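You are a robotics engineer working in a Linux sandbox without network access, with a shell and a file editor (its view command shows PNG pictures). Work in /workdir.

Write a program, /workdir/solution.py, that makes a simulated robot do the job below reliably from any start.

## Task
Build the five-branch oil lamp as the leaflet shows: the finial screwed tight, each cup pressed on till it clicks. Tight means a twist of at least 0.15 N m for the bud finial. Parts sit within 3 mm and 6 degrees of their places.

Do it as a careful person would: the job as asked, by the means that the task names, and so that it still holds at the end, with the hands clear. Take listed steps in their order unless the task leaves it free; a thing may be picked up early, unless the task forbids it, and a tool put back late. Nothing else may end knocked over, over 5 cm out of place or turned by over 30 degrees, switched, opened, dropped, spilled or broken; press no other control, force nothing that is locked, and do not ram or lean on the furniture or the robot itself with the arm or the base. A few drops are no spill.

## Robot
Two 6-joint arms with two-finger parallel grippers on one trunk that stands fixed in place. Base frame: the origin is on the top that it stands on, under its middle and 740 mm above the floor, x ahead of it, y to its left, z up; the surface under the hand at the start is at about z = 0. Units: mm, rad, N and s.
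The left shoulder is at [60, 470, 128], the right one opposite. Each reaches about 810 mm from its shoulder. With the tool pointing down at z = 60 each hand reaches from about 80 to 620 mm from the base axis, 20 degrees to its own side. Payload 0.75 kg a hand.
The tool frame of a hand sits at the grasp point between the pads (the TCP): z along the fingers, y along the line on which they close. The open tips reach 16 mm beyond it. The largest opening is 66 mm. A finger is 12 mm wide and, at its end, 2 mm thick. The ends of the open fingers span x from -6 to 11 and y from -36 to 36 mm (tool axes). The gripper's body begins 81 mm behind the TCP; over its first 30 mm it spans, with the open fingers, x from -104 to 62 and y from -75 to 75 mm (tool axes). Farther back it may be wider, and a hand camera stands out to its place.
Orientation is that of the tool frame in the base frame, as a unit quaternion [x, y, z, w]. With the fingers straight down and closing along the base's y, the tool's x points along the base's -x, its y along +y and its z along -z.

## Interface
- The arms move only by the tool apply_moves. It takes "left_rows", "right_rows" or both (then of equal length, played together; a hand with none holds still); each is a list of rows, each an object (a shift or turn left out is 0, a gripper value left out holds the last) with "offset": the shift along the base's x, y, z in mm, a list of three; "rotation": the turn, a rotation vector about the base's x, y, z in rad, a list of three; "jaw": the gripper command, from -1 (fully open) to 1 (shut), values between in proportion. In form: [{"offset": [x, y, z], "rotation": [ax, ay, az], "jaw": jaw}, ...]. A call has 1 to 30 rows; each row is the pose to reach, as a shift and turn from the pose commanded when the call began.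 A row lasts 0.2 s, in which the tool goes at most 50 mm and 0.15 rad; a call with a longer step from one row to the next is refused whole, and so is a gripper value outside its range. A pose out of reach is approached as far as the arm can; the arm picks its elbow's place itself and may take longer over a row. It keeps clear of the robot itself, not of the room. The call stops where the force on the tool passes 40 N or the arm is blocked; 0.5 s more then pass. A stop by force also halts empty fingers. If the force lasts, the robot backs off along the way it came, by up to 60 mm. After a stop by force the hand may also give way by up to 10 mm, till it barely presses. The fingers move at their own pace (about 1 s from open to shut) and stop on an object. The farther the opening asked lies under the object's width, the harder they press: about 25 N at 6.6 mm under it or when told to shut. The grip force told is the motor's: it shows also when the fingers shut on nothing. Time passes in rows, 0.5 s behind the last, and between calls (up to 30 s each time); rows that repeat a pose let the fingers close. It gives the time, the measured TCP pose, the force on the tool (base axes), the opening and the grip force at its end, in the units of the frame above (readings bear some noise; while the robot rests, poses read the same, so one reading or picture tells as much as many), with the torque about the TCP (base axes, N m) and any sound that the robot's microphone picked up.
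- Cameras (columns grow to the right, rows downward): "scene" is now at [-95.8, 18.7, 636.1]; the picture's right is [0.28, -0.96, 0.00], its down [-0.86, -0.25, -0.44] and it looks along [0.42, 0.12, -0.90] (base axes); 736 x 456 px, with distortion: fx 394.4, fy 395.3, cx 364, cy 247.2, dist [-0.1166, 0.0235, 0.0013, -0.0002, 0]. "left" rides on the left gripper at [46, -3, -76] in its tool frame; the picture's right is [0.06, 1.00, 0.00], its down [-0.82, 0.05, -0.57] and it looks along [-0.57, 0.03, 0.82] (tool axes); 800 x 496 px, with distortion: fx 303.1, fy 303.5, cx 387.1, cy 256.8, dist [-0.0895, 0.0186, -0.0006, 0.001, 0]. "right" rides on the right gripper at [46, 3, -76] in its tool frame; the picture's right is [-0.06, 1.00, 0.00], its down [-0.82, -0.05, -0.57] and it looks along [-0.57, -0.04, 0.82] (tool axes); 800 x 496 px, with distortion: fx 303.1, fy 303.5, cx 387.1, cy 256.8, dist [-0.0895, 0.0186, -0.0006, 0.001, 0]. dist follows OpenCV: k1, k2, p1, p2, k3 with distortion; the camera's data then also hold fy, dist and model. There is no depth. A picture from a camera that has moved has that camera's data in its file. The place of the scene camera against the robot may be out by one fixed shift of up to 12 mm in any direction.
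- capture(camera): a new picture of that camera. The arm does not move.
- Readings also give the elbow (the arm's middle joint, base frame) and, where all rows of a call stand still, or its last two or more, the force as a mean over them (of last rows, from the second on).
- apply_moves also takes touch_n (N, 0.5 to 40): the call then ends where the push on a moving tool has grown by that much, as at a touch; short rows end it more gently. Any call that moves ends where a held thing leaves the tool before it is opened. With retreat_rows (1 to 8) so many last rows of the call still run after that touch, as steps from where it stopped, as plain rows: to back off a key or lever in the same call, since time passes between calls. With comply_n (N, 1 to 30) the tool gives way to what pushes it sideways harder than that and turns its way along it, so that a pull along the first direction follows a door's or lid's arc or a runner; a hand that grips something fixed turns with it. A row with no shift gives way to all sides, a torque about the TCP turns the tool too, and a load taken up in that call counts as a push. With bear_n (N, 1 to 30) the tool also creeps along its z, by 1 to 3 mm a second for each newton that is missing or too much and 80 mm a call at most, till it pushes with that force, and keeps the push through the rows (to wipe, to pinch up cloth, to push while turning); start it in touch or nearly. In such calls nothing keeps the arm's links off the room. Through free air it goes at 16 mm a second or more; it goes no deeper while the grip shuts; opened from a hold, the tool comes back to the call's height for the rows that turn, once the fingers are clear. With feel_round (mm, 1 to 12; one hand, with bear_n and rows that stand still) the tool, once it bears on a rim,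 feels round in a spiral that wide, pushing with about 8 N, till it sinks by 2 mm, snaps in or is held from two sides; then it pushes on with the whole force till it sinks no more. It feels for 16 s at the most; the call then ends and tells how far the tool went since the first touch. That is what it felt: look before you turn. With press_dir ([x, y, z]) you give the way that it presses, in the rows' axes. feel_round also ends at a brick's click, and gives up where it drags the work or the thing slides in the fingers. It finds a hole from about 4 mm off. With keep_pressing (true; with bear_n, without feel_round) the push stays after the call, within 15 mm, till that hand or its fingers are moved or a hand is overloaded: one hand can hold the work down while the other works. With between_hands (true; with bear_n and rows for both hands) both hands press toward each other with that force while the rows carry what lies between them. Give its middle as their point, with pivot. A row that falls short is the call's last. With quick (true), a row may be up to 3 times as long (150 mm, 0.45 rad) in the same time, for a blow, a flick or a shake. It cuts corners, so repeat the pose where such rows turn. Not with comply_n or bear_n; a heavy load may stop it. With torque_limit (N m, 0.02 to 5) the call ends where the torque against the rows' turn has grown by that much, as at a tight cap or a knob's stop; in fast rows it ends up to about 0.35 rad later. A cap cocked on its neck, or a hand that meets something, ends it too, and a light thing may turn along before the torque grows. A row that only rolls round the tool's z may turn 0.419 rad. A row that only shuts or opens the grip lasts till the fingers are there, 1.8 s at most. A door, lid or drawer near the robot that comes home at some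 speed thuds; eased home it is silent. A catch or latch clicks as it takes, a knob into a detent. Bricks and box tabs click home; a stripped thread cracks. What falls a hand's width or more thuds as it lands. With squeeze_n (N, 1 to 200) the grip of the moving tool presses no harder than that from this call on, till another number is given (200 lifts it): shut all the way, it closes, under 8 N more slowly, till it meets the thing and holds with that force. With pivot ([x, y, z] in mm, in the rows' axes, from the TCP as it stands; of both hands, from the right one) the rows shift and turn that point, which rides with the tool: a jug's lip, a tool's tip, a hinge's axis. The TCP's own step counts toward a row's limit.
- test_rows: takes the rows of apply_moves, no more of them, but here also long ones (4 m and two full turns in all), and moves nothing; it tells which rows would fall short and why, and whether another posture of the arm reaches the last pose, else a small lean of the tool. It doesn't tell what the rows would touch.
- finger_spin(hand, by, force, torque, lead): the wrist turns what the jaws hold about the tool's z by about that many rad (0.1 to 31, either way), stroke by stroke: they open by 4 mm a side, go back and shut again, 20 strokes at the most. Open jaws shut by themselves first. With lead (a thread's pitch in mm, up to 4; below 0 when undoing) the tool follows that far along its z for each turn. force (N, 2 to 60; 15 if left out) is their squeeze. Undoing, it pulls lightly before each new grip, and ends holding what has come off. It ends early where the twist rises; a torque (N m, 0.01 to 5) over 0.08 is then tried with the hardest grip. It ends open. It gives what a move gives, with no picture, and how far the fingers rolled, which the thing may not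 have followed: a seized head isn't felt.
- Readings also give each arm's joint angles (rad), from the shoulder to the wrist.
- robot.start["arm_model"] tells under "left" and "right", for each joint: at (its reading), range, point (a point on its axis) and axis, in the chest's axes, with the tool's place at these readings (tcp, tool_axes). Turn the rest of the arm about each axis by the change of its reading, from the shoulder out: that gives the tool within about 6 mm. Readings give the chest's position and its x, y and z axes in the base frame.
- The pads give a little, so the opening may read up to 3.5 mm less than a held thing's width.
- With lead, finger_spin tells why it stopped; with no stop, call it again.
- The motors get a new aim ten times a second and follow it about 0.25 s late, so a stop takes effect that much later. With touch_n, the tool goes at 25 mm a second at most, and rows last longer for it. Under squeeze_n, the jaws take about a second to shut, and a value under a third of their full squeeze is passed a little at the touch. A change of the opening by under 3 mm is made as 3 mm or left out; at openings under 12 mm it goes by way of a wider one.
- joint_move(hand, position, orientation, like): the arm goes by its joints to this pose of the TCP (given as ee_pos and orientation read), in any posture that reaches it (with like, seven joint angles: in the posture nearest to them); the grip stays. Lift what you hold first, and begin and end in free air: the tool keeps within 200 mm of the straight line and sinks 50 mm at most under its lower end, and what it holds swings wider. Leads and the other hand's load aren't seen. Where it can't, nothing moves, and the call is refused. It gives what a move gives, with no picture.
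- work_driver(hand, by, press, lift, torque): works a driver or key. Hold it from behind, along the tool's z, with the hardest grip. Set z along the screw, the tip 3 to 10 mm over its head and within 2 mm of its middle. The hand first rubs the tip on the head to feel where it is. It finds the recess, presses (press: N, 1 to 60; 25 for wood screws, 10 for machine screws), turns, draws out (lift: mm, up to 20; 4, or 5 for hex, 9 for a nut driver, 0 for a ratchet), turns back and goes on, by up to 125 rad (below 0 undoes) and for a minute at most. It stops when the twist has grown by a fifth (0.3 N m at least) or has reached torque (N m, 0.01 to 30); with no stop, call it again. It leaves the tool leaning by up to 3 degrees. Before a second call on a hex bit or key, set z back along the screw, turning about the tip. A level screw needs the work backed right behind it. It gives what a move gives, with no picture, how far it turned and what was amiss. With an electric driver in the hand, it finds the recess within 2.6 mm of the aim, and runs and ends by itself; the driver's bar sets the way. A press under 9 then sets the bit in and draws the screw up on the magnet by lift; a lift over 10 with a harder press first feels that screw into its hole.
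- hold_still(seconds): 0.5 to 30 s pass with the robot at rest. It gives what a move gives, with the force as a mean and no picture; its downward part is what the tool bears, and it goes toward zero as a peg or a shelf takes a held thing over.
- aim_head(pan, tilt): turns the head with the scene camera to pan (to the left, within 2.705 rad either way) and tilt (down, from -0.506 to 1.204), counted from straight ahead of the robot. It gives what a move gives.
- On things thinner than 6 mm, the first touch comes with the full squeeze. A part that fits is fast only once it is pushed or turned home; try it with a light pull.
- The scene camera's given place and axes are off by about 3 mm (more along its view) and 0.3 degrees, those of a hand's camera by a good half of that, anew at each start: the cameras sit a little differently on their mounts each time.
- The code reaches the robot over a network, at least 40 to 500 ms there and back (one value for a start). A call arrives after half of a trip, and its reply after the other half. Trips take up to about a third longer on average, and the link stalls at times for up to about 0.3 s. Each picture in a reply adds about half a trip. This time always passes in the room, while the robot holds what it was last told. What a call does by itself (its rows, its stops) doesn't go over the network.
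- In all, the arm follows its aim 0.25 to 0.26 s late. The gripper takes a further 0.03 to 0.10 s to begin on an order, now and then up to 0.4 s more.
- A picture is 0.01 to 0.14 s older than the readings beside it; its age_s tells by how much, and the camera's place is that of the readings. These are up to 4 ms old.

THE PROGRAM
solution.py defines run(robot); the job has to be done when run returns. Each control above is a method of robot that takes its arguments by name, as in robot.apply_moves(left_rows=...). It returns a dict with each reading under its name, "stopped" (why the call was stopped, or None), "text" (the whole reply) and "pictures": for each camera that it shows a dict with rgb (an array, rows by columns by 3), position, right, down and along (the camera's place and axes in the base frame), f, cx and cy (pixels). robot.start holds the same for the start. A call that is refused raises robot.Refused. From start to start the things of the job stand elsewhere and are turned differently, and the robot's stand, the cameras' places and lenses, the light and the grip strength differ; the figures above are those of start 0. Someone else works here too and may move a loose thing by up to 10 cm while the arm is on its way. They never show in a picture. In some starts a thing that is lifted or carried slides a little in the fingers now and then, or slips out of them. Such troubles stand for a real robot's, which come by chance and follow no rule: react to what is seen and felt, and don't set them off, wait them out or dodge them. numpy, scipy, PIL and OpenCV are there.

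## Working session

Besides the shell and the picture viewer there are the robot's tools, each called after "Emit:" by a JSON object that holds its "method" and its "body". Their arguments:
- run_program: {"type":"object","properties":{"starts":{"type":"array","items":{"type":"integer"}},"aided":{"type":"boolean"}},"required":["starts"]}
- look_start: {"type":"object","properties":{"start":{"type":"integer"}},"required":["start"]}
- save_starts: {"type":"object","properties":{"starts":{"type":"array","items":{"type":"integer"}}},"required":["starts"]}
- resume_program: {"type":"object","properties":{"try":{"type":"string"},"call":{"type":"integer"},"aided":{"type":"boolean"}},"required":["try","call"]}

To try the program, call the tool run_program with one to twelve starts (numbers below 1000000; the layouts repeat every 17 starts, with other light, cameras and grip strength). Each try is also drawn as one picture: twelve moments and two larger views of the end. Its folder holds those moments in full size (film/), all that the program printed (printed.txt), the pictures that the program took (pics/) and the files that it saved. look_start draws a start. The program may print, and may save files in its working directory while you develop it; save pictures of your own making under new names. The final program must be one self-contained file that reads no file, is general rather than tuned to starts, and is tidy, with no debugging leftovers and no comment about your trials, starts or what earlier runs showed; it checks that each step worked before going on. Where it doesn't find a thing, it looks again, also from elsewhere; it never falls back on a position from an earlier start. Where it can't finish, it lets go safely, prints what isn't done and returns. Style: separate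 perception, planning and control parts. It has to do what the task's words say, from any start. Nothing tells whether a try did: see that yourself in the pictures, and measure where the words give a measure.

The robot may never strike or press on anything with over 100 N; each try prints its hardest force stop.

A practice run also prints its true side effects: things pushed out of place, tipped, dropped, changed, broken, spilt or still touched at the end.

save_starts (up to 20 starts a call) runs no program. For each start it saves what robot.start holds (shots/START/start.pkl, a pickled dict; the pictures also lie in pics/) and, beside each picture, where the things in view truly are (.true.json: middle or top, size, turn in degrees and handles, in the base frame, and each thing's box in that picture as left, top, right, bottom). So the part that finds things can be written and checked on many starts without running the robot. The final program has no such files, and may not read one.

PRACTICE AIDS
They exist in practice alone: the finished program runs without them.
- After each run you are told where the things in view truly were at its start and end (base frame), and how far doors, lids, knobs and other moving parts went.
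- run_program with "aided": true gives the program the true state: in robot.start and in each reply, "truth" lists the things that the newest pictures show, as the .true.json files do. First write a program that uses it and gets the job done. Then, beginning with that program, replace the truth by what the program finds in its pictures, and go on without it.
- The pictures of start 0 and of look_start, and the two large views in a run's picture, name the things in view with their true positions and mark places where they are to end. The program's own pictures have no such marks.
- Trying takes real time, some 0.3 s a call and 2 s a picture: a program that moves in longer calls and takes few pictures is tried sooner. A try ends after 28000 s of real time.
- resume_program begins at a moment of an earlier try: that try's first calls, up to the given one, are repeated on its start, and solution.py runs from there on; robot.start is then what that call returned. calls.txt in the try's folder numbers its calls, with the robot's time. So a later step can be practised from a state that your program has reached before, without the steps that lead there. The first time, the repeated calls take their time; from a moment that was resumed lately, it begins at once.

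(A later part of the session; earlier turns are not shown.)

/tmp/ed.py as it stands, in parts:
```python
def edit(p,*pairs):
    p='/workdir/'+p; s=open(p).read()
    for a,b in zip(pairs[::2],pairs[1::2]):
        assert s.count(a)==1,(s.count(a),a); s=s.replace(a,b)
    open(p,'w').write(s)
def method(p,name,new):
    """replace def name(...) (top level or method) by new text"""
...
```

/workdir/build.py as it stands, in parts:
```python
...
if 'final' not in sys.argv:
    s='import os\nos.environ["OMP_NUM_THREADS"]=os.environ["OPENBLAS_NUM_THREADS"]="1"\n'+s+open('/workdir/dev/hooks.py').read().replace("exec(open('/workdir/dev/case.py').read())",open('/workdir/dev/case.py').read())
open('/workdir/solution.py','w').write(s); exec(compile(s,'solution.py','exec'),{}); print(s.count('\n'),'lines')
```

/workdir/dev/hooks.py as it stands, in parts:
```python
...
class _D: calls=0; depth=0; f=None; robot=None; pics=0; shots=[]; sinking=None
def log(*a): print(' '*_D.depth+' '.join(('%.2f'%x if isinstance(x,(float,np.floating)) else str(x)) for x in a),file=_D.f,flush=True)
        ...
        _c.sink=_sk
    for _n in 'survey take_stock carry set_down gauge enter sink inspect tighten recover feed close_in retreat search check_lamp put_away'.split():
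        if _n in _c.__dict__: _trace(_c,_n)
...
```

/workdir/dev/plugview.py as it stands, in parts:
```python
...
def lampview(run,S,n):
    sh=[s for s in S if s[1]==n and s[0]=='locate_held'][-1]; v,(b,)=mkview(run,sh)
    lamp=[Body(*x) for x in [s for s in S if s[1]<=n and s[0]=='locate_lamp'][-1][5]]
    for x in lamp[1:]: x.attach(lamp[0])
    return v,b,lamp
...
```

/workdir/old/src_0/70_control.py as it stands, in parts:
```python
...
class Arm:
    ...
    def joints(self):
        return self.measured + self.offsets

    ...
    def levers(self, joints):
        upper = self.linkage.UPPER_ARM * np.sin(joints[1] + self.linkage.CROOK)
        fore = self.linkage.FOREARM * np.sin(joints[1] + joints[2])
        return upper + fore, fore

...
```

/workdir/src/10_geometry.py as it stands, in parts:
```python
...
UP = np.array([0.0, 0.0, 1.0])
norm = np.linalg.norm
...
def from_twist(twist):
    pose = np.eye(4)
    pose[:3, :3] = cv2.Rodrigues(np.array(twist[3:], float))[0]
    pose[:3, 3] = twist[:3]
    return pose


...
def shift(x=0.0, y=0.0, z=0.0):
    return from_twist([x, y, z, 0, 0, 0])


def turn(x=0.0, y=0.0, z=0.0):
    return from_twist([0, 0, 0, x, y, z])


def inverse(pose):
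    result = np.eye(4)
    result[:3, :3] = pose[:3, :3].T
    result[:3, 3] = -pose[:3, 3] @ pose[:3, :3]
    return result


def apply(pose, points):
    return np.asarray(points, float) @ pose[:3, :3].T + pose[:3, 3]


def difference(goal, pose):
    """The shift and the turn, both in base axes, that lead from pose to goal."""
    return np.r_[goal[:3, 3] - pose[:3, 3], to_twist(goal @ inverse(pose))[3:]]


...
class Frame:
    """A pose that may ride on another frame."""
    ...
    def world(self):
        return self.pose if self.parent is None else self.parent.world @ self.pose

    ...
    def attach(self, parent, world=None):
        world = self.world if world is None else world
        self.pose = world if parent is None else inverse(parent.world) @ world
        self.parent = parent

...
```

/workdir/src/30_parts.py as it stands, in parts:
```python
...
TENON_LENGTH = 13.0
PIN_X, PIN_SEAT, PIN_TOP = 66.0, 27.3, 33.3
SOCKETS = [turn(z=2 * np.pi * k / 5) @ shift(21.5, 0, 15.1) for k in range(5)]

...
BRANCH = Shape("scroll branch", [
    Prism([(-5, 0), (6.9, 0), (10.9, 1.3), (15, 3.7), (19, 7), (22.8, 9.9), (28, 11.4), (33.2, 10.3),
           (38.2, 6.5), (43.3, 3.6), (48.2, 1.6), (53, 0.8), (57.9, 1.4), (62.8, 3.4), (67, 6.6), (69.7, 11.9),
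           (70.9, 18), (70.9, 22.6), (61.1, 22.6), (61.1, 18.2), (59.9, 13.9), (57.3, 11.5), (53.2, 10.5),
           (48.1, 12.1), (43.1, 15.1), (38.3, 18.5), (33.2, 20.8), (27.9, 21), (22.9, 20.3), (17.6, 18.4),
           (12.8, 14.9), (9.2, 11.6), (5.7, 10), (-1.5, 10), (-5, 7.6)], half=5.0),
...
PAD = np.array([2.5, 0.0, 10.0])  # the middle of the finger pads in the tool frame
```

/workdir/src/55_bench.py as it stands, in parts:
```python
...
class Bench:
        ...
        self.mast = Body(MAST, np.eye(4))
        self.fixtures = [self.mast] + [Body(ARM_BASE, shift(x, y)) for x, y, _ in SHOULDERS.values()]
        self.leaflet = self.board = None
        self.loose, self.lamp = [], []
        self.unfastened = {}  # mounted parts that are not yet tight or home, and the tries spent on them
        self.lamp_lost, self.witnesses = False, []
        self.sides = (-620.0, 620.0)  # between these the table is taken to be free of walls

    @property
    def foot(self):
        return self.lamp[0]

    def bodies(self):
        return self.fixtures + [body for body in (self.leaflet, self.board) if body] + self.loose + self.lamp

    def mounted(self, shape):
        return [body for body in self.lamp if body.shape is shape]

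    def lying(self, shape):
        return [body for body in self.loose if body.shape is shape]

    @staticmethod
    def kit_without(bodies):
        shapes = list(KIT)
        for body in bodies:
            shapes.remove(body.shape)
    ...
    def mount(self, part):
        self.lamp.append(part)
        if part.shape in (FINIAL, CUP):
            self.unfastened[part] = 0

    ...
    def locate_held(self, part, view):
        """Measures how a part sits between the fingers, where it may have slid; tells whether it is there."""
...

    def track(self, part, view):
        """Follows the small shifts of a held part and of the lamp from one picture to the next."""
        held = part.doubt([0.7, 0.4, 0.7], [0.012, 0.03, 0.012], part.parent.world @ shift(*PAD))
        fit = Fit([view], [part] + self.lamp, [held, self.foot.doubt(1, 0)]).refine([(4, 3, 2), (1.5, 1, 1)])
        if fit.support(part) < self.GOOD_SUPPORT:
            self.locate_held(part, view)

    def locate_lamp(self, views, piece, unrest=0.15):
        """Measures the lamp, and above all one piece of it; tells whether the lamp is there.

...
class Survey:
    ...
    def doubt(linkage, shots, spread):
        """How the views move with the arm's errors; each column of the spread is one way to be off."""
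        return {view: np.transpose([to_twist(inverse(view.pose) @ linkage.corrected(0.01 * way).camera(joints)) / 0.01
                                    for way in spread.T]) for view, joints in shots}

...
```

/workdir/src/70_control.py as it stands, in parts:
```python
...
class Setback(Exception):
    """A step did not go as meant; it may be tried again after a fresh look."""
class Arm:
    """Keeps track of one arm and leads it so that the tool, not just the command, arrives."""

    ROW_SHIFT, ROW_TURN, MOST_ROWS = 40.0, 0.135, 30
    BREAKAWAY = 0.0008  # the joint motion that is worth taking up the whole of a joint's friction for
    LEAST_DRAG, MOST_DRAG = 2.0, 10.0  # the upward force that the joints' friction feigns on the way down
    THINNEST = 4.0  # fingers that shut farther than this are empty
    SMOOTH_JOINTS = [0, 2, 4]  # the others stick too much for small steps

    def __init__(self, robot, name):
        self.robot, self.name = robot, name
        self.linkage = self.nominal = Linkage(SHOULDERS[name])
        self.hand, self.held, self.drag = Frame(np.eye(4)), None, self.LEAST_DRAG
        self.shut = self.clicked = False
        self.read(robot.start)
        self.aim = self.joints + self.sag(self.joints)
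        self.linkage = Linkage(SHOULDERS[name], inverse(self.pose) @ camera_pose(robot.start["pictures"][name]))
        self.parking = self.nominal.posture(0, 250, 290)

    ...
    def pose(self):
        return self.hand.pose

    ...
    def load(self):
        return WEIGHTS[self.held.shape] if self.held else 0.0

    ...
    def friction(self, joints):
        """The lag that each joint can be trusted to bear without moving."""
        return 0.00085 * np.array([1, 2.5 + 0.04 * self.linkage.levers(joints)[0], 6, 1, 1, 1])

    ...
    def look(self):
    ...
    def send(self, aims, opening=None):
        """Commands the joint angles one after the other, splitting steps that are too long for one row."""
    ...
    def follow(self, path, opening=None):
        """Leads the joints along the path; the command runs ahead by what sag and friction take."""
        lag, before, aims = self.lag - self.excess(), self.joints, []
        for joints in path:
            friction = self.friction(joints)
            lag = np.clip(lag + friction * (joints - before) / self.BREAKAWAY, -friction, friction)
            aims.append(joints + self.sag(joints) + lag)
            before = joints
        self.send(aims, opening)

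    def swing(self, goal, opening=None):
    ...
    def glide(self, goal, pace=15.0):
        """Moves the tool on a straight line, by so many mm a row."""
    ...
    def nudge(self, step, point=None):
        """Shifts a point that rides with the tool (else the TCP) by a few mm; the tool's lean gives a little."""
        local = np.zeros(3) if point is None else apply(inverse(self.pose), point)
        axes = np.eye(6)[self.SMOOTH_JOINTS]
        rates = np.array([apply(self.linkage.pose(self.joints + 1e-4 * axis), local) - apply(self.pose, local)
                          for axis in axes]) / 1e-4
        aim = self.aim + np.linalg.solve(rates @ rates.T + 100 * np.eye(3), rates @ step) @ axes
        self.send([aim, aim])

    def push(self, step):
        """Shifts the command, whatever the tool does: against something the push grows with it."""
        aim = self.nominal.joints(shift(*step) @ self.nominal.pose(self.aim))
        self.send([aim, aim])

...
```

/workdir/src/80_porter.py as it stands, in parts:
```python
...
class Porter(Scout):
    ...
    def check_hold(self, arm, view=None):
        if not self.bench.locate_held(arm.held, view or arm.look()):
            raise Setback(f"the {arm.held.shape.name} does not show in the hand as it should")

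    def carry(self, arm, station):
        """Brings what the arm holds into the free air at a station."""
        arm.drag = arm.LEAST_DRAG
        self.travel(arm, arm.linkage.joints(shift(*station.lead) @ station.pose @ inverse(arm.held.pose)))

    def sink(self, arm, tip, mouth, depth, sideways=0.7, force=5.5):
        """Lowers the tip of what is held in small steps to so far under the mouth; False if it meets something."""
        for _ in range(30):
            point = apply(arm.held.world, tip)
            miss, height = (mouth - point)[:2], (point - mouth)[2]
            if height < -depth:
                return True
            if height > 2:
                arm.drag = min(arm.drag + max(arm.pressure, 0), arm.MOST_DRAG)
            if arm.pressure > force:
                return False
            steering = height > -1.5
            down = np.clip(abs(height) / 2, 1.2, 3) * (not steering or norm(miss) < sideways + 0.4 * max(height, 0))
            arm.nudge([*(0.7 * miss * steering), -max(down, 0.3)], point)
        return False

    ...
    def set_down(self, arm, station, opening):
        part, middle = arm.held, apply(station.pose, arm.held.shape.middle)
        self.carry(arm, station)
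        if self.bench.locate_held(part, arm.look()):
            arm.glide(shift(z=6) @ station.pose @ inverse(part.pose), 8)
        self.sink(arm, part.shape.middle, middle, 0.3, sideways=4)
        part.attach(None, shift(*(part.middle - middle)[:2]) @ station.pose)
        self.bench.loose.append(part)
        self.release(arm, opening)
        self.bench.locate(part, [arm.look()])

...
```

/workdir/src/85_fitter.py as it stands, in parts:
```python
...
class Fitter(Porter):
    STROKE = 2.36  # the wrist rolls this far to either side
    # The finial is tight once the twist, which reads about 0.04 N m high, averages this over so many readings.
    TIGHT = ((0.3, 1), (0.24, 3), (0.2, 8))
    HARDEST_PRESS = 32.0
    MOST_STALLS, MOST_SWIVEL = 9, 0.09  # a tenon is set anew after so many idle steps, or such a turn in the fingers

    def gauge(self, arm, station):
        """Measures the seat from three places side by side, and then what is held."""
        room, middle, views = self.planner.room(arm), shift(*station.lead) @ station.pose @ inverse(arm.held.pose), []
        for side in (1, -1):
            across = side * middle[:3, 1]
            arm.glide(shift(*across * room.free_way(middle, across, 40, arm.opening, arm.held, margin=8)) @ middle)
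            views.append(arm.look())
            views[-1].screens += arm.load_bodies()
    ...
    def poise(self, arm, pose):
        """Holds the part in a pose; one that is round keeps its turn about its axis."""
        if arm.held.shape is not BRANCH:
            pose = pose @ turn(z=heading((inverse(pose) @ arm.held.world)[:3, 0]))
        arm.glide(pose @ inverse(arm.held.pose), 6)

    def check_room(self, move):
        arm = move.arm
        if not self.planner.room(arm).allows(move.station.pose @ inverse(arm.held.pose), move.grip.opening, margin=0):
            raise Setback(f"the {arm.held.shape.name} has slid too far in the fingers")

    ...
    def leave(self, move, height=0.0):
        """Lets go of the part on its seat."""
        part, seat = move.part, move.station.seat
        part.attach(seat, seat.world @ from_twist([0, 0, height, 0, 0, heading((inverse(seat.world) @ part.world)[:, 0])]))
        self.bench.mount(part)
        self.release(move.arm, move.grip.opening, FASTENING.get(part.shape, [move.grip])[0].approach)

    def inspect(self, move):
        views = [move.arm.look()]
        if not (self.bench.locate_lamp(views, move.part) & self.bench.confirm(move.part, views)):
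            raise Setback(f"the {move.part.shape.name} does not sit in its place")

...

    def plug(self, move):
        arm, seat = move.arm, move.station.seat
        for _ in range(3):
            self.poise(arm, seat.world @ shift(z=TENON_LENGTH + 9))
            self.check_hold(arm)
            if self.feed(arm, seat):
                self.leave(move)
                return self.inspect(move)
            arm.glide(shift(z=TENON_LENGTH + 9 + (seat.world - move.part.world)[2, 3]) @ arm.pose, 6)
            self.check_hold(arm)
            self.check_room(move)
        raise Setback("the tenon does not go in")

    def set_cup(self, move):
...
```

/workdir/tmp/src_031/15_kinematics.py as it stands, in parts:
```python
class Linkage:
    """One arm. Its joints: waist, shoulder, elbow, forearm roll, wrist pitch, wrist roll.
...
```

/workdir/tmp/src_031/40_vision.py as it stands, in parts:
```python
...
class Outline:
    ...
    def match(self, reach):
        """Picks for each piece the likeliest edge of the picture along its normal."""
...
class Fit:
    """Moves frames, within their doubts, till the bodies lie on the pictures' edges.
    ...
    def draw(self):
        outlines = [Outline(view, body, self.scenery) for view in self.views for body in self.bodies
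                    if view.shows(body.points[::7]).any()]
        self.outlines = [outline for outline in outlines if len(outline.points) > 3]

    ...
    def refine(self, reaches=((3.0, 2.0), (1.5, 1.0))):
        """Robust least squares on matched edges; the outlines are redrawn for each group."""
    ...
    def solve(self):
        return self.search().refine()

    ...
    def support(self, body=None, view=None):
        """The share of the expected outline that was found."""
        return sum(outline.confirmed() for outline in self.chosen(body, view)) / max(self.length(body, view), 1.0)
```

```bash
cd /workdir/dev; cat plugview.py | head -20; cat > held2.py <<'E'
from plugview import *
import time
np.set_printoptions(precision=2,suppress=True,linewidth=200)
K=np.array([1,1,1,57.3,57.3,57.3]); out=[]
for run in sys.argv[1:]:
    S=load(run,'shots.pkl'); R=load(run,'rec.pkl'); prev=None
    job=load(run,sorted(os.path.basename(p) for p in glob.glob('/workdir/runs/%s/state_*plug.pkl'%run))[0])[0]
    for s in S:
        if s[0]=='locate': prev=None
        if s[0]!='locate_held' or s[5][0][0] is not BRANCH: continue
        n=s[1]; v,b,lamp=lampview(run,S,n); name=[r for r in R if r['n']<n][-1]['arm']; L=[a for a in job.fitter.arms if a.name==name][0].linkage
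        hand=Frame(v.world@inverse(L.mount@from_twist(L.errors[12:]))); b.attach(hand); old=b.pose
        def sup(): 
            f=Fit([v],[b],[],lamp); f.draw(); [o.match(1.0) for o in f.outlines]; return f.support()
        s0=sup()
        if prev is not None:
            t=time.time(); res=[]; pads=hand.world@shift(*PAD)
            for sw in (0,0.025,-0.025,0.05,-0.05,0.075,-0.075):
                b.pose=shift(*PAD)@turn(y=sw)@shift(*-PAD)@prev
                f=Fit([v],[b],[b.doubt([.7,.4,.7],[.012,.02,.012],pads)],lamp).refine([(2,1.2,1)]); res.append((f.support()-.2*abs(sw),b.pose))
            b.pose=max(res,key=lambda r:r[0])[1]; s1=sup(); d=difference(b.pose@shift(z=-13),old@shift(z=-13))*K
            out.append([s0,s1])
            if norm(d[:3])>.5: print(run[-3:],n,'%.2f %.2f'%(s0,s1),'tip diff',d,'sw old %.1f new %.1f'%(57.3*difference(old,prev)[4],57.3*difference(b.pose,prev)[4]),np.array([r[0] for r in res]),'%.2f'%(time.time()-t))
            prev=b.pose if s1>s0 else old
        else: prev=old
print(len(out),np.mean(out,0))
E
sed -i '1a import os' held2.py; python held2.py 036_start16 036_start13 036_start5 036_start8 | cut -c1-190 | tail -50
```

```text
from shots import *
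def lampview(run,S,n):
    sh=[s for s in S if s[1]==n and s[0]=='locate_held'][-1]; v,(b,)=mkview(run,sh)
    lamp=[Body(*x) for x in [s for s in S if s[1]<=n and s[0]=='locate_lamp'][-1][5]]
    for x in lamp[1:]: x.attach(lamp[0])
    return v,b,lamp
if __name__=='__main__':
    ims=[]
    for a in sys.argv[1:]:
        run,n=a.split(':'); S=load(run,'shots.pkl'); n=[s[1] for s in S if s[0]=='locate_held' and s[1]>=int(n)][0]; v,b,lamp=lampview(run,S,n)
        f=Fit([v],lamp+[b],[]); f.draw(); [o.match(1.0) for o in f.outlines]
        im=zoom(v,f.outlines,apply(b.world,[[-12,0,-13],[12,0,10],[0,15,0],[0,-15,0]]),440,35); cv2.putText(im,run+' %d'%n,(4,16),0,.5,(255,255,255)); ims.append(im)
    save(ims,3)
t13 951 0.84 0.88 tip diff [-0.72 -0.01 -0.47  0.   -0.68  0.02] sw old -0.0 new -0.7 [0.85 0.85 0.86 0.37 0.47 0.36 0.35] 0.07
t13 953 0.87 0.89 tip diff [-0.79 -0.02 -0.57  0.   -0.74  0.02] sw old 0.5 new -0.3 [0.87 0.86 0.89 0.39 0.47 0.35 0.31] 0.07
t13 955 0.89 0.92 tip diff [-0.82 -0.02 -0.59  0.02 -0.76  0.01] sw old 0.7 new -0.1 [0.9  0.89 0.91 0.39 0.47 0.38 0.35] 0.07
t13 957 0.88 0.92 tip diff [-0.96 -0.01 -0.72  0.   -0.91  0.02] sw old 0.8 new -0.1 [0.87 0.89 0.9  0.42 0.47 0.33 0.38] 0.07
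t13 1087 0.95 0.95 tip diff [-0.62  0.    0.49  0.04 -0.15  0.01] sw old 1.0 new 0.9 [0.95 0.94 0.93 0.93 0.93 0.74 0.8 ] 0.06
t13 1134 0.88 0.89 tip diff [-1.38 -0.02  1.1  -0.   -1.09 -0.04] sw old 0.1 new -1.0 [0.89 0.88 0.88 0.87 0.89 0.82 0.87] 0.06
t13 1136 0.88 0.89 tip diff [-1.36 -0.04  1.1  -0.   -0.85 -0.08] sw old 1.2 new 0.3 [0.91 0.89 0.9  0.88 0.89 0.88 0.88] 0.06
t13 1138 0.89 0.92 tip diff [-1.27 -0.02  1.06 -0.01 -0.67 -0.08] sw old 1.6 new 1.0 [0.91 0.91 0.9  0.9  0.91 0.89 0.84] 0.06
t13 1176 0.89 0.92 tip diff [-0.76  0.    0.68 -0.   -0.66  0.  ] sw old -0.1 new -0.8 [0.9  0.89 0.91 0.86 0.92 0.85 0.91] 0.06
t13 1202 0.83 0.85 tip diff [-0.99 -0.03 -0.47 -0.   -0.85  0.06] sw old 0.8 new -0.0 [0.84 0.38 0.88 0.43 0.47 0.32 0.41] 0.06
t13 1252 0.90 0.90 tip diff [-0.83  0.07 -0.48 -0.02 -0.74 -0.06] sw old -1.8 new -2.5 [0.4  0.38 0.87 0.31 0.9  0.27 0.49] 0.07
t13 1307 0.90 0.89 tip diff [ 0.56 -0.01  0.32 -0.02  0.5   0.03] sw old -0.1 new 0.4 [0.89 0.89 0.61 0.46 0.45 0.3  0.3 ] 0.07
t13 1313 0.87 0.89 tip diff [ 0.59  0.01  0.33 -0.02  0.52  0.  ] sw old -0.1 new 0.4 [0.87 0.88 0.6  0.43 0.45 0.33 0.34] 0.07
t13 1317 0.91 0.89 tip diff [ 0.75 -0.01  0.47 -0.03  0.67  0.05] sw old -0.6 new 0.1 [0.9  0.88 0.58 0.44 0.48 0.38 0.32] 0.08
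t13 1326 0.90 0.90 tip diff [ 0.69 -0.04  0.47  0.03  0.63  0.  ] sw old -0.2 new 0.5 [0.9  0.9  0.56 0.46 0.47 0.31 0.32] 0.07
t13 1334 0.89 0.91 tip diff [ 0.57  0.07  0.38 -0.03  0.53 -0.04] sw old -0.0 new 0.5 [0.9  0.91 0.59 0.47 0.33 0.3  0.32] 0.07
t13 1336 0.92 0.90 tip diff [ 0.48  0.07  0.33 -0.06  0.44 -0.02] sw old -0.7 new -0.3 [0.9  0.88 0.67 0.47 0.43 0.28 0.35] 0.07
rt5 576 0.84 0.84 tip diff [-0.46 -0.06 -0.2   0.04 -0.38  0.03] sw old -2.1 new -2.5 [0.27 0.26 0.34 0.21 0.83 0.21 0.57] 0.07
rt5 758 0.83 0.84 tip diff [ 0.49  0.1   0.15 -0.07  0.37 -0.02] sw old -0.4 new -0.0 [0.84 0.5  0.44 0.24 0.21 0.21 0.21] 0.06
rt5 762 0.87 0.83 tip diff [ 0.52  0.07  0.17 -0.06  0.4  -0.01] sw old -0.2 new 0.2 [0.84 0.48 0.41 0.23 0.21 0.23 0.22] 0.07
rt5 813 0.90 0.82 tip diff [ 0.47  0.09  0.16 -0.06  0.35 -0.06] sw old -0.7 new -0.3 [0.82 0.47 0.45 0.24 0.22 0.26 0.2 ] 0.07
rt5 825 0.86 0.84 tip diff [ 0.81  0.13  0.25 -0.08  0.61 -0.1 ] sw old -0.4 new 0.2 [0.85 0.46 0.43 0.23 0.27 0.17 0.25] 0.06
rt5 1047 0.60 0.19 tip diff [ 3.55  0.2  -4.82 -0.15 13.06  0.4 ] sw old -9.2 new 3.9 [0.14 0.14 0.13 0.17 0.12 0.19 0.15] 0.05
rt5 1144 0.85 0.84 tip diff [ 0.57  0.04  0.09 -0.03  0.41 -0.05] sw old -0.3 new 0.1 [0.84 0.56 0.44 0.27 0.3  0.22 0.3 ] 0.08
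rt5 1180 0.85 0.80 tip diff [ 0.57  0.05  0.11  0.01  0.42 -0.17] sw old -0.4 new 0.0 [0.79 0.48 0.48 0.33 0.4  0.23 0.27] 0.08
rt5 1239 0.92 0.26 tip diff [ 0.35 -0.58  0.41  0.54  2.81  0.36] sw old -7.4 new -4.6 [0.17 0.14 0.2  0.17 0.24 0.16 0.25] 0.08
rt5 1384 0.88 0.80 tip diff [ 0.97  0.13  0.36 -0.08  0.73 -0.09] sw old -0.8 new -0.0 [0.78 0.49 0.47 0.36 0.35 0.2  0.26] 0.08
rt8 463 0.77 0.80 tip diff [-1.22 -0.05 -0.72  0.02 -1.05  0.05] sw old 0.7 new -0.4 [0.81 0.79 0.8  0.31 0.36 0.23 0.22] 0.06
rt8 491 0.73 0.78 tip diff [-2.08  0.06 -1.01  0.13 -1.75 -0.23] sw old 0.8 new -0.9 [0.78 0.28 0.81 0.19 0.25 0.14 0.19] 0.07
rt8 537 0.83 0.86 tip diff [-1.56  0.11  1.1  -0.01 -1.24  0.11] sw old 0.2 new -1.1 [0.82 0.8  0.82 0.77 0.87 0.74 0.84] 0.07
rt8 539 0.82 0.86 tip diff [-1.64  0.13  1.18 -0.03 -1.13  0.1 ] sw old 1.2 new 0.1 [0.86 0.82 0.86 0.81 0.86 0.8  0.81] 0.07
rt8 541 0.80 0.85 tip diff [-1.52  0.14  1.11 -0.07 -0.83  0.05] sw old 1.1 new 0.3 [0.86 0.85 0.85 0.8  0.84 0.78 0.81] 0.07
rt8 543 0.80 0.86 tip diff [-1.5   0.16  1.1  -0.09 -0.78  0.04] sw old 0.9 new 0.1 [0.87 0.83 0.86 0.81 0.84 0.8  0.82] 0.07
rt8 545 0.79 0.83 tip diff [-1.5   0.18  1.1  -0.1  -0.78  0.05] sw old 0.8 new 0.1 [0.83 0.82 0.81 0.79 0.79 0.74 0.77] 0.08
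rt8 547 0.77 0.82 tip diff [-1.63  0.19  1.19 -0.1  -1.01  0.06] sw old 0.8 new -0.2 [0.82 0.8  0.82 0.76 0.8  0.73 0.79] 0.07
rt8 549 0.81 0.79 tip diff [-1.53  0.17  1.13 -0.09 -0.81  0.06] sw old 1.2 new 0.3 [0.81 0.8  0.79 0.78 0.78 0.77 0.77] 0.07
rt8 604 0.82 0.84 tip diff [-1.73  0.07  1.26  0.01 -1.58  0.1 ] sw old 0.1 new -1.5 [0.82 0.8  0.81 0.77 0.82 0.75 0.83] 0.07
rt8 606 0.82 0.82 tip diff [-1.56  0.07  1.16  0.04 -0.98  0.13] sw old 1.6 new 0.6 [0.82 0.81 0.82 0.8  0.79 0.79 0.78] 0.07
rt8 608 0.81 0.82 tip diff [-1.54  0.05  1.14  0.1  -0.87  0.18] sw old 1.0 new 0.1 [0.82 0.82 0.82 0.75 0.79 0.81 0.78] 0.07
rt8 610 0.82 0.84 tip diff [-1.7   0.09  1.26  0.08 -1.12  0.19] sw old 0.9 new -0.2 [0.83 0.83 0.83 0.76 0.79 0.8  0.79] 0.07
rt8 612 0.82 0.84 tip diff [-1.75  0.11  1.3   0.07 -1.22  0.2 ] sw old 1.2 new -0.0 [0.84 0.82 0.84 0.77 0.81 0.8  0.79] 0.07
rt8 614 0.88 0.87 tip diff [-1.75  0.11  1.31  0.04 -1.22  0.18] sw old 1.3 new 0.1 [0.88 0.87 0.88 0.8  0.84 0.85 0.83] 0.07
rt8 616 0.83 0.87 tip diff [-1.65  0.1   1.2  -0.   -1.45  0.14] sw old 0.1 new -1.3 [0.82 0.84 0.84 0.83 0.86 0.8  0.86] 0.07
rt8 618 0.80 0.83 tip diff [-1.39  0.16  1.04 -0.06 -0.68  0.07] sw old 1.4 new 0.7 [0.82 0.82 0.81 0.8  0.82 0.79 0.79] 0.07
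rt8 622 0.85 0.86 tip diff [-1.42  0.04  1.06 -0.01 -0.87  0.04] sw old 0.7 new -0.2 [0.85 0.85 0.86 0.85 0.82 0.8  0.78] 0.07
rt8 626 0.88 0.87 tip diff [-1.28  0.07  0.95  0.01 -0.71  0.09] sw old 0.9 new 0.1 [0.87 0.86 0.87 0.82 0.86 0.84 0.83] 0.07
rt8 636 0.86 0.88 tip diff [-1.42  0.06  1.03  0.02 -1.26  0.09] sw old -0.3 new -1.5 [0.87 0.86 0.86 0.86 0.86 0.82 0.87] 0.07
rt8 638 0.89 0.88 tip diff [-1.28  0.05  0.95  0.02 -0.75  0.08] sw old 1.3 new 0.5 [0.88 0.88 0.87 0.86 0.87 0.85 0.82] 0.07
rt8 700 0.94 0.50 tip diff [10.8  -0.12 -1.67  0.33 12.89  0.26] sw old -18.2 new -5.3 [0.37 0.38 0.39 0.38 0.41 0.39 0.44] 0.07
963 [0.86 0.87]
```

```bash
cd /workdir/dev; cat > e1.py <<'E'
from ed import *
edit('src/30_parts.py','shift(21.5, 0, 15.1)','shift(21.0, 0, 15.1)')
c='src/70_control.py'
edit(c,'''    LEAST_DRAG, MOST_DRAG = 2.0, 10.0  # the upward force that the joints' friction feigns on the way down
''','',
'''        self.hand, self.held, self.drag = Frame(np.eye(4)), None, self.LEAST_DRAG
''','''        self.hand, self.held = Frame(np.eye(4)), None
        self.tare = 0.0  # the lift that friction and load feign in free air
        self.drive = np.zeros(6)  # the way that each joint was last driven, from -1 to 1
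''',
'''    @property
    def pressure(self):
        """About how hard the tool bears down, beyond the drag of the joints."""
        return self.force[2] + self.load - self.drag
''','''    @property
    def lift(self):
        """The upward force that the shoulder's torque tells of; the other joints' friction stays out of it."""
        wrist = apply(self.pose, -Linkage.HAND * UP) - self.linkage.shoulder
        return self.force[2] - wrist[2] * (self.force[:2] @ wrist[:2]) / (wrist[:2] @ wrist[:2])

    @property
    def pressure(self):
        return self.lift - self.tare
''',
'0.00085 * np.array([1, 2.5 + 0.04 * self.linkage.levers(joints)[0], 6, 1, 1, 1])','0.00085 * np.array([2.3, 2.5 + 0.04 * self.linkage.levers(joints)[0], 7, 1.5, 3.8, 1.5])',
'''            before = joints
        self.send(aims, opening)
''','''            before, self.drive = joints, lag / friction
        self.send(aims, opening)
        self.tare = self.lift
''',
'''        aim = self.aim + np.linalg.solve(rates @ rates.T + 100 * np.eye(3), rates @ step) @ axes
        self.send([aim, aim])
''','''        change = np.linalg.solve(rates @ rates.T + 100 * np.eye(3), rates @ step) @ axes
        before, self.drive = self.drive, np.clip(self.drive + change / (2 * self.BREAKAWAY), -1, 1)
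        aim = self.aim + change + 0.8 * self.friction(self.joints) * (self.drive - before)
        self.send([aim, aim])
''',
'''    def push(self, step):''','''    def retare(self):
        """Takes note of a reading in free air."""
        self.tare += np.clip(self.pressure, -2, 2) / 2

    def push(self, step):''')
p='src/80_porter.py'
edit(p,'''        arm.drag = arm.LEAST_DRAG
''','','sideways=0.7, force=5.5','sideways=0.7, force=7.0','''            if height > 2:
                arm.drag = min(arm.drag + max(arm.pressure, 0), arm.MOST_DRAG)
''','''            if height > 2:
                arm.retare()
''','0.3, sideways=4)','0.3, sideways=4, force=5)')
method('src/55_bench.py','track','''
    def track(self, part, view):
        """Follows, from one picture to the next, how a held part swivels and where the lamp stands to it."""
        Fit([view], self.lamp, [self.foot.doubt([0.7, 0.7, 0.3], 0)], [part]).refine([(2, 1.2, 1)])
        poses = [shift(*PAD) @ turn(y=angle) @ shift(*-PAD) @ part.pose for angle in (0, 0.025, -0.025, 0.05, -0.05)]
        play = 0.15, [0.01, 0.02, 0.01], part.parent.world @ shift(*PAD)
        if settle(part, poses, play, [view], self.lamp, reaches=(2, 1.2, 1)) < self.GOOD_SUPPORT:
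            self.locate_held(part, view)
''')
method('src/50_finding.py','settle','''
def settle(body, poses, play, views, scenery, riders=None, reaches=(3, 2, 1)):
    """Fits the body, within its play, from each of the poses on; keeps the best fit and gives its support."""
    outcomes = []
    for body.pose in poses:
        fit = Fit(views, riders or [body], [body.doubt(*play)], scenery).refine([reaches])
        outcomes.append((fit.support(), body.pose))
    support, body.pose = max(outcomes, key=lambda outcome: outcome[0])
    return support
''')
f='src/85_fitter.py'
edit(f,'''    MOST_STALLS, MOST_SWIVEL = 9, 0.09  # a tenon is set anew after so many idle steps, or such a turn in the fingers
''','''    TILT = 0.075  # of a tenon about either axis, so that one corner goes first
    MOST_STALLS, MOST_SWIVEL = 22, 0.09  # a tenon is set anew after so many idle steps, or such a turn in the fingers
''')
method(f,'feed','''
    def see_tenon(self, arm, seat):
        """Where the tenon's end is, in the seat's axes."""
        self.bench.track(arm.held, arm.look())
        return apply(inverse(seat.world) @ arm.held.world, -TENON_LENGTH * UP)

    def lead_tenon(self, arm, seat, step):
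        arm.nudge(seat.world[:3, :3] @ step, apply(arm.held.world, -TENON_LENGTH * UP))

    def feed(self, arm, seat, side):
        """Lands the tilted tenon's lowest corner in the socket and works it to and fro; tells whether it sank in."""
        hold, lowest, stalls = arm.held.pose, 0.0, 0
        for _ in range(2 * self.MOST_STALLS):
            *place, height = self.see_tenon(arm, seat)
            if height < -4 or stalls > self.MOST_STALLS or norm(difference(arm.held.pose, hold)[3:]) > self.MOST_SWIVEL:
                break
            if height > 1.5:
                arm.retare()
            sinking = height < min(lowest - 0.3, -0.9)
            lowest = min(lowest, height)
            stalls += not sinking and (stalls > 0 or height < 0 or arm.pressure > 3)
            sway = -(0.9 + 0.05 * stalls) * np.cos(np.pi * (stalls + 1) / 6)
            miss = np.array([sway, side * np.clip(sway, -0.7, 0.5)]) - place
            if stalls or sinking:
                down = np.clip((4 + 2 * (height < -1.5) - arm.pressure) / 3, -0.5, 0.8 + 0.5 * sinking)
                self.lead_tenon(arm, seat, [*np.clip(0.7 * miss * (not sinking), -0.8, 0.8), -down])
            else:
                down = np.clip(height / 2, 1, 3) if norm(miss) < 0.9 + 0.4 * height else 0.3
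                self.lead_tenon(arm, seat, [*0.7 * miss, -down])
        return height < -2.8

    def drive_home(self, arm, seat):
        """Straightens a tenon that has entered and pushes it down; tells whether it came home."""
        height = (inverse(seat.world) @ arm.held.world)[2, 3]
        self.poise(arm, seat.world @ shift(z=max(height - 3.5, 0)))
        for _ in range(12):
            left = self.see_tenon(arm, seat)[2] + TENON_LENGTH
            if left < 0.7 or left > TENON_LENGTH - 1.5 or arm.pressure > min(4 + 2 * left, 14):
                break
            self.lead_tenon(arm, seat, -np.clip(left, 1, 2.5) * UP)
        return left < 1.8
''')
method(f,'plug','''
    def plug(self, move):
        arm, seat = move.arm, move.station.seat
        for side in (1, -1, 1, -1):
            self.poise(arm, seat.world @ from_twist([0, 0, 8, -side * self.TILT, self.TILT, 0]) @ shift(z=TENON_LENGTH))
            if self.feed(arm, seat, side) and (self.drive_home(arm, seat) or self.drive_home(arm, seat)):
                self.leave(move)
                return self.inspect(move)
            arm.glide(shift(z=TENON_LENGTH + 9 + (seat.world - move.part.world)[2, 3]) @ arm.pose, 6)
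            self.check_hold(arm)
            self.check_room(move)
        raise Setback("the tenon does not go in")
''')
edit('dev/hooks.py','recover feed close_in','recover feed drive_home close_in')
E
python e1.py; cat > case.py <<'E'
RESUME=('036_start6',453,'plug')
def resumed(job,obj,name,a):
    move=a[0]; arm,seat0=move.arm,move.station.seat; arm.drive=np.zeros(6); arm.tare=0
    for k,off in enumerate([(0,0),(1,.3),(-1,-.3),(0,0),(1,-.3),(-1,.3)]):
        seat=Frame(seat0.pose@shift(off[0]-.5,off[1]),seat0.parent); side=1 if k<3 else -1; n=_D.calls
        log('OFFSET',off,side)
        obj.poise(arm, seat.world @ from_twist([0, 0, 8, -side * obj.TILT, obj.TILT, 0]) @ shift(z=TENON_LENGTH))
        ok=obj.feed(arm,seat,side); h=ok and obj.drive_home(arm,seat); print(off,side,ok,h,_D.calls-n)
        arm.glide(shift(z=TENON_LENGTH + 9 + (seat.world - move.part.world)[2, 3]) @ arm.pose, 6)
        obj.see_tenon(arm,seat)
E
cd ..; python build.py; grep -n "def doubt" -A8 src/10_geometry.py
```

```text
2540 lines
111:    def doubt(self, shifts, turns, about=None):
112-        """How the frame may be off: a twist of one standard deviation for each axis of a world pose."""
113-        sigma = np.r_[np.broadcast_to(shifts, 3), np.broadcast_to(turns, 3)]
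114-        columns = np.diag(sigma)[:, sigma > 0]
115-        return {self: columns if about is None else adjoint(inverse(self.world) @ about) @ columns}
```

Emit:
{"method": "resume_program", "body": {"try": "036_start6", "call": 453, "aided": true}}

```text
start 6: the program ran to its end; ended at 975 s after 208 calls; force stops 0; side effects: lamp branch is still touched; lamp bowl is still touched; picture: runs/039_start6/film.png
truly, at the start (base frame, mm): lamp foot middle [200.0, -12.0, 100.0], turned 55.0 degrees; bulb stem middle [503.0, 254.0, 22.0], turned 129.0 degrees; five-hole hub middle [491.0, 103.0, 16.0], turned -92.0 degrees; banded stem middle [317.0, -132.0, 26.0], turned -136.0 degrees; top bowl middle [353.0, -202.0, 11.0], turned 13.0 degrees; scroll branch middle [374.0, 145.0, 14.0], turned -28.0 degrees; scroll branch middle [164.0, 133.0, 14.0], turned 141.0 degrees; scroll branch middle [280.0, 355.0, 8.0], turned -176.0 degrees; scroll branch middle [343.0, 8.0, 14.0], turned -124.0 degrees; scroll branch middle [209.0, 234.0, 14.0], turned -129.0 degrees; bud finial middle [186.0, -161.0, 26.0], turned 12.0 degrees; wick cup middle [395.0, -87.0, 13.0], turned 165.0 degrees; wick cup middle [389.0, -320.0, 13.0], turned -147.0 degrees; wick cup middle [448.0, -14.0, 13.0], turned 81.0 degrees; wick cup middle [229.0, -322.0, 13.0], turned 139.0 degrees; wick cup middle [470.0, -365.0, 13.0], turned -177.0 degrees
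truly, at the end (base frame, mm): lamp foot middle [201.0, -17.0, 100.0], turned 55.0 degrees; five-hole hub middle [202.0, -17.0, 99.0], turned -106.0 degrees; banded stem middle [201.0, -18.0, 141.0], turned -79.0 degrees; top bowl middle [202.0, -17.0, 178.0], turned 89.0 degrees; scroll branch middle [374.0, 145.0, 14.0], turned -28.0 degrees; scroll branch middle [170.0, 35.0, 129.0], turned 120.0 degrees; scroll branch middle [280.0, 355.0, 8.0], turned -176.0 degrees; scroll branch middle [300.0, -197.0, 14.0], turned 90.0 degrees; scroll branch middle [209.0, 234.0, 14.0], turned -129.0 degrees; bud finial middle [201.0, -17.0, 215.0], turned 157.0 degrees; wick cup middle [395.0, -87.0, 13.0], turned 165.0 degrees; wick cup middle [389.0, -320.0, 13.0], turned -147.0 degrees; wick cup middle [448.0, -14.0, 13.0], turned 81.0 degrees; wick cup middle [229.0, -322.0, 13.0], turned 139.0 degrees; wick cup middle [470.0, -365.0, 13.0], turned -177.0 degrees; branch board middle [374.0, 309.0, 10.0], turned -94.0 degrees
(0, 0) 1 False False 30
(1, 0.3) 1 False False 24
(-1, -0.3) 1 False False 24
(0, 0) -1 False False 24
(1, -0.3) -1 False False 44
(-1, 0.3) -1 False False 50
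calls 661 real 618 cpu 21 lamp 6
```

```bash
cd /workdir; cat > dev/fd.sh <<'E'
sed -n "$2,$3p" /workdir/runs/$1/trace.txt | sed -E 's/ at \[[^]]*\]//; s/ ex \[.*//; s/ +/ /g' | awk '/track/{printf "%s |",$0; next}{print}' | sed 's/track //; s/\.nudge #[0-9]*//' | cut -c1-170
E
bash dev/fd.sh 039_start6 1 130
```

```text
OFFSET (0, 0) 1
.glide #454 miss [ 0.76 -2.43 -0.94 -0.29 -0.32 -0.03] F [-0.5 9.4 -1.3] p0.0
feed #454 t4
 v455 tip [ 1.89 0.37 8.95 -3.97 3.75 -0.01] sup 0.85 0.84 sw 0.1 |  [ 1.59 -1.24 -3. ] F [-0.1 -1.3 3.1] p-1.1
 v457 tip [-1.77 -0.47 6.31 -3.62 4.5 0.02] sup 0.87 0.86 sw 0.1 |  [-0.21 0.68 -3. ] F [-0.2 -2.7 3.6] p-0.7
 v459 tip [-0.12 -1. 2.63 -3.5 4.32 0.17] sup 0.88 0.84 sw 0.0 |  [ 0.05 -0.5 -1.31] F [-0.2 -3.6 3.4] p-1.0
 v461 tip [ 0.03 -0.29 0.29 -3.3 4.38 -0.11] sup 0.84 0.84 sw 0.1 |  [ 0.53 -0.34 -1. ] F [-0.7 -1.5 3. ] p-0.3
 v463 tip [-0.81 -0.13 0.28 -3.14 4.53 -0.07] sup 0.86 0.84 sw 0.1 |  [ 0.33 0.22 -1. ] F [-0.3 -5.1 7.7] p2.6
 v465 tip [-1.5 0.08 0.08 -3.07 4.73 -0.19] sup 0.85 0.84 sw 0.0 |  [ 0.22 0.71 -0.3 ] F [ 0.1 -6.9 6.8] p0.8
 v467 tip [-1.77 -0.06 0.03 -2.95 6.54 -0.34] sup 0.85 0.83 sw -1.8 |  [ 0.04 0.82 -0.3 ] F [-1.4 3.9 0. ] p-0.6
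 v469 tip [-1.13 -0.79 -0.02 -2.94 7.04 -0.33] sup 0.88 0.84 sw -0.7 |  [-0.42 0.29 -0.8 ] F [-0.1 -2.9 6.3] p2.2
 v471 tip [-0.97 -0.96 -0.11 -2.86 6.94 -0.25] sup 0.89 0.83 sw 0.1 |  [-0.93 0.25 -0.58] F [ 0.3 -2.5 6.2] p2.3
 v473 tip [-1.01 -1.02 -0.09 -2.85 7.02 -0.21] sup 0.90 0.84 sw -0.0 |  [-1.09 0.29 -0.56] F [0.9 0.2 4.5] p1.9
 v475 tip [-0.99 -0.87 -0.08 -3.03 7.13 -0.5 ] sup 0.87 0.83 sw -0.1 |  [-1.09 0.29 -0.71] F [ 2.2 -2.3 6.5] p2.6
 v477 tip [-0.84 -0.66 -0.09 -3.16 7.23 -0.48] sup 0.88 0.83 sw -0.1 |  [-1.09 0.29 -0.48] F [ 2. -3.5 6.9] p2.4
 v479 tip [-0.64 -0.45 -0.11 -3.39 8.96 -0.27] sup 0.88 0.85 sw -1.8 |  [-0.97 0.36 -0.53] F [ 3.7 -1.5 5.1] p1.4
 v481 tip [-0.46 -0.04 -0.05 -3.48 9.44 -0.29] sup 0.89 0.85 sw -0.5 |  [-0.71 0.47 -0.8 ] F [ 1.2 -3.2 4.8] p0.5
 v483 tip [-0.08 0.96 -0.11 -3.5 10.98 -0.56] sup 0.87 0.85 sw -1.8 | -> False
.glide #484 miss [ 1.52 -0.52 2.3 -0.38 -0.52 0.15] F [-0.7 -0.8 -8.3] p0.0
v485 tip [ 0.77 3.34 7.59 -3.26 10.65 -0.85] sup 0.84 0.86 sw -0.3 |OFFSET (1, 0.3) 1
.glide #486 miss [ 1.14 -1.3 -1.23 -0.07 -0.3 -0.25] F [-2.3 10.9 -3.1] p0.0
feed #486 t86
 v487 tip [ 2.07 1.39 9.43 -3.94 3.99 0.14] sup 0.86 0.82 sw -0.0 |  [ 1.73 -0.49 -3. ] F [-1.2 -2. 3.3] p-0.3
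 v489 tip [-0.13 0.25 6.65 -3.68 4.42 -0.11] sup 0.86 0.83 sw -0.0 |  [ 0.27 0.44 -3. ] F [ 0. -2.4 3.7] p-0.0
 v491 tip [ 0.69 -1.09 2.86 -3.68 4.37 -0.14] sup 0.87 0.81 sw -0.0 |  [-0.25 -0.52 -1.43] F [ 0.2 -2.3 2.7] p-1.0
 v493 tip [ 1.27 -1.27 1.59 -3.69 4.3 -0.17] sup 0.86 0.82 sw 0.0 |  [-0.16 -0.94 -1. ] F [ 0.1 -2. 4.8] p1.8
 v495 tip [-0.72 0.49 -0.19 -3.32 4.96 -0.43] sup 0.85 0.84 sw 0.0 |  [-0. 0.93 -0.74] F [-1. 1.7 1.7] p0.6
 v497 tip [-0.54 0.38 -0.22 -3.28 5.3 -0.79] sup 0.85 0.83 sw -0.5 |  [-0.35 0.72 -0.8 ] F [-0.2 -0.9 2.9] p0.4
 v499 tip [-0.41 0.28 -0.19 -3.25 5.31 -0.79] sup 0.87 0.82 sw -0.1 |  [-0.72 0.51 -0.8 ] F [ 1.6 -6.3 6. ] p0.8
 v501 tip [-0.31 0.12 -0.23 -3.14 6.3 -0.93] sup 0.91 0.83 sw -1.1 |  [-0.81 0.45 -0.8 ] F [ 1.4 -0.9 3.4] p0.8
 v503 tip [ 0.03 0.18 -0.32 -3.18 6.41 -0.95] sup 0.86 0.81 sw -0.2 |  [-0.77 0.47 -0.8 ] F [ 2.4 -3. 5.3] p1.6
 v505 tip [ 0.25 0.29 -0.28 -3.25 6.53 -1.01] sup 0.86 0.81 sw -0.2 |  [-0.71 0.51 -0.8 ] F [ 1.3 -4.3 6. ] p1.8
 v507 tip [ 0.43 0.44 -0.3 -3.32 6.83 -0.93] sup 0.85 0.81 sw -0.3 |  [-0.62 0.56 -0.74] F [ 1.9 -5.5 6. ] p1.2
 v509 tip [ 0.64 0.71 -0.46 -3.4 10.41 -1.1 ] sup 0.89 0.85 sw -3.9 | -> False
.glide #510 miss [ 0.84 0.13 1.24 -0.21 -0.49 -0.01] F [ 0. -0.4 -8.3] p0.0
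v511 tip [ 0.66 2.87 8.3 -3.08 10.07 -1.11] sup 0.90 0.84 sw -0.1 |OFFSET (-1, -0.3) 1
.glide #512 miss [ 1.06 -0.72 -3.53 -0.26 -0.2 -0.26] F [-2.2 12. -5. ] p0.0
feed #512 t155
 v513 tip [-0.4 0.96 11.41 -4.24 4.04 0.14] sup 0.91 0.83 sw -0.1 |  [ 1.67 -0.14 -3. ] F [-0.4 -2.1 3.4] p1.2
 v515 tip [-1.7 0.5 8.62 -4.2 4.49 0.13] sup 0.91 0.80 sw -0.3 |  [ 0.94 0.48 -3. ] F [-0.1 -3.7 3.7] p0.1
 v517 tip [-1.26 -2.23 2.45 -4.14 4.56 0.25] sup 0.89 0.80 sw -0.1 |  [-0.56 -0.75 -1.22] F [-0.2 -3. 3. ] p-0.3
 v519 tip [-1.97 -1.09 1.89 -3.9 4.78 -0. ] sup 0.91 0.80 sw -0.0 |  [-0.12 0.08 -1. ] F [-0.4 -3.6 3.5] p0.1
 v521 tip [-1.82 -1.08 1.09 -3.92 4.84 -0.04] sup 0.92 0.81 sw -0.1 |  [-0.06 -0. -1. ] F [ 0.2 -2.6 2.9] p-0.1
 v523 tip [-1.43 -1.16 0.43 -3.93 4.65 -0.05] sup 0.92 0.81 sw 0.1 |  [ 0.02 -0.27 -1. ] F [ 0.2 -1. 3.2] p1.0
 v525 tip [-1.83 -0.96 0.07 -3.91 4.83 -0.1 ] sup 0.91 0.80 sw -0.1 |  [ 0.01 0.05 -1. ] F [-0.6 -6.2 9.8] p5.2
 v527 tip [-4.02 -0.68 -0.34 -3.89 6.34 -0.36] sup 0.92 0.81 sw -0.9 |  [-0.34 0.73 0.4 ] F [ 2. -3.2 3.3] p-0.1
 v529 tip [-4. -0.68 -0.22 -3.86 6.48 -0.35] sup 0.93 0.80 sw -0.2 |  [-0.63 0.56 -0.8 ] F [ 1.1 -5.3 5.3] p1.0
 v531 tip [-3.68 -0.7 -0.31 -3.97 6.54 -0.41] sup 0.91 0.79 sw -0.1 |  [-0.95 0.37 -0.8 ] F [ 2.4 -7.9 5.4] p-0.3
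 v533 tip [-3.22 -0.61 -0.53 -4.2 8.15 -0.31] sup 0.91 0.80 sw -1.8 |  [-0.89 0.41 -0.8 ] F [ 2.3 -6.9 5. ] p-0.2
 v535 tip [-2.67 -0.42 -0.73 -4.35 9.84 -0.41] sup 0.89 0.80 sw -1.9 | -> False
.glide #536 miss [ 2.69 -1.59 -0.04 -0.38 -0.48 -0.15] F [ 0.2 -0.1 -7.8] p0.0
v537 tip [-0.35 2.17 9.77 -4.11 9.69 -0.38] sup 0.91 0.78 sw -0.4 |OFFSET (0, 0) -1
.glide #538 miss [ 1.64 -0.2 -1.67 -0.06 -0.03 -0.08] F [-2.5 11.4 -4.8] p0.0
feed #538 t214
 v539 tip [0.26 2.17 9.77 4.29 4.19 0.02] sup 0.88 0.83 sw -0.1 |  [ 1.25 -0.11 -3. ] F [-0.3 -1.6 4. ] p2.2
 v541 tip [-0.75 1.03 7.42 4.32 4.33 0.15] sup 0.88 0.82 sw 0.2 |  [ 0.21 0.1 -3. ] F [ 0.7 -2.4 2.8] p-0.5
 v543 tip [ 0.55 -0.28 2.22 4.39 4.27 0.31] sup 0.88 0.78 sw -0.1 |  [-0.13 -1.15 -1.11] F [0.1 0.9 3. ] p1.6
 v545 tip [ 0.31 -0.26 1.55 4.42 4.18 0.32] sup 0.88 0.80 sw 0.2 |  [-0.2 -1. -1. ] F [ 1.1 -2.3 3.6] p-0.2
 v547 tip [-1.74 0.79 0.32 4.57 4.72 0.07] sup 0.87 0.79 sw 0.1 |  [-0.29 0.61 -1. ] F [ 2.3 -1.4 1.8] p-1.8
 v549 tip [-1.49 0.81 -0.45 4.49 4.61 0.04] sup 0.87 0.76 sw 0.1 |  [-0.15 0.73 -0.8 ] F [0.5 0.6 3.4] p1.0
 v551 tip [-1.33 0.75 -1.48 4.48 4.68 0.04] sup 0.88 0.79 sw -0.1 |  [ 0. 0. -1.] F [ 1.2 -2.1 5.1] p1.4
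 v553 tip [-1.21 0.66 -1.7 4.5 4.53 0.06] sup 0.88 0.78 sw 0.1 |  [-0. 0.92 -0.8 ] F [ 2. -6.9 7.4] p1.4
 v555 tip [-1.23 0.46 -1.71 4.58 5.95 0.06] sup 0.85 0.79 sw -1.5 |  [ 0.18 1.03 -0.8 ] F [ 0. -1.6 1.9] p-1.4
 v557 tip [-0.82 0.06 -1.78 4.58 6.21 0.01] sup 0.84 0.79 sw -0.4 |  [-0.06 0.89 -0.8 ] F [ 1.6 -8.3 6. ] p-0.6
 v559 tip [-0.73 -0.35 -1.89 4.67 8.69 -0.07] sup 0.88 0.78 sw -2.8 |  [-0.31 0.74 -0.8 ] F [ 0.6 -7.9 5.4] p-0.9
 v561 tip [-0.58 -0.72 -1.85 4.72 10.28 0.02] sup 0.90 0.80 sw -1.7 | -> False
.glide #562 miss [-0.68 -0.57 -0.83 -0.32 -0.11 -0.1 ] F [ 0.5 -0.5 -7.4] p0.0
v563 tip [-0.83 -0.76 10.28 4.67 10.17 0.21] sup 0.89 0.80 sw -0.3 |OFFSET (1, -0.3) -1
.glide #564 miss [-0.09 -1.27 -2.9 -0.01 -0.12 -0.13] F [-2.5 12.4 -4. ] p0.0
feed #564 t276
 v565 tip [ 1.71 0.14 10.41 4.49 4.03 0.06] sup 0.92 0.84 sw 0.1 |  [ 0.36 -0.99 -3. ] F [ 0.4 -1.4 4.4] p1.6
 v567 tip [0.12 0.35 8.66 4.57 4.3 0.05] sup 0.92 0.85 sw 0.0 |  [-0.07 0.04 -3. ] F [-0.5 -1.8 7.1] p3.4
 v569 tip [ 1.09 1.32 4.5 4.73 4.35 -0.01] sup 0.91 0.74 sw -0.1 |
```

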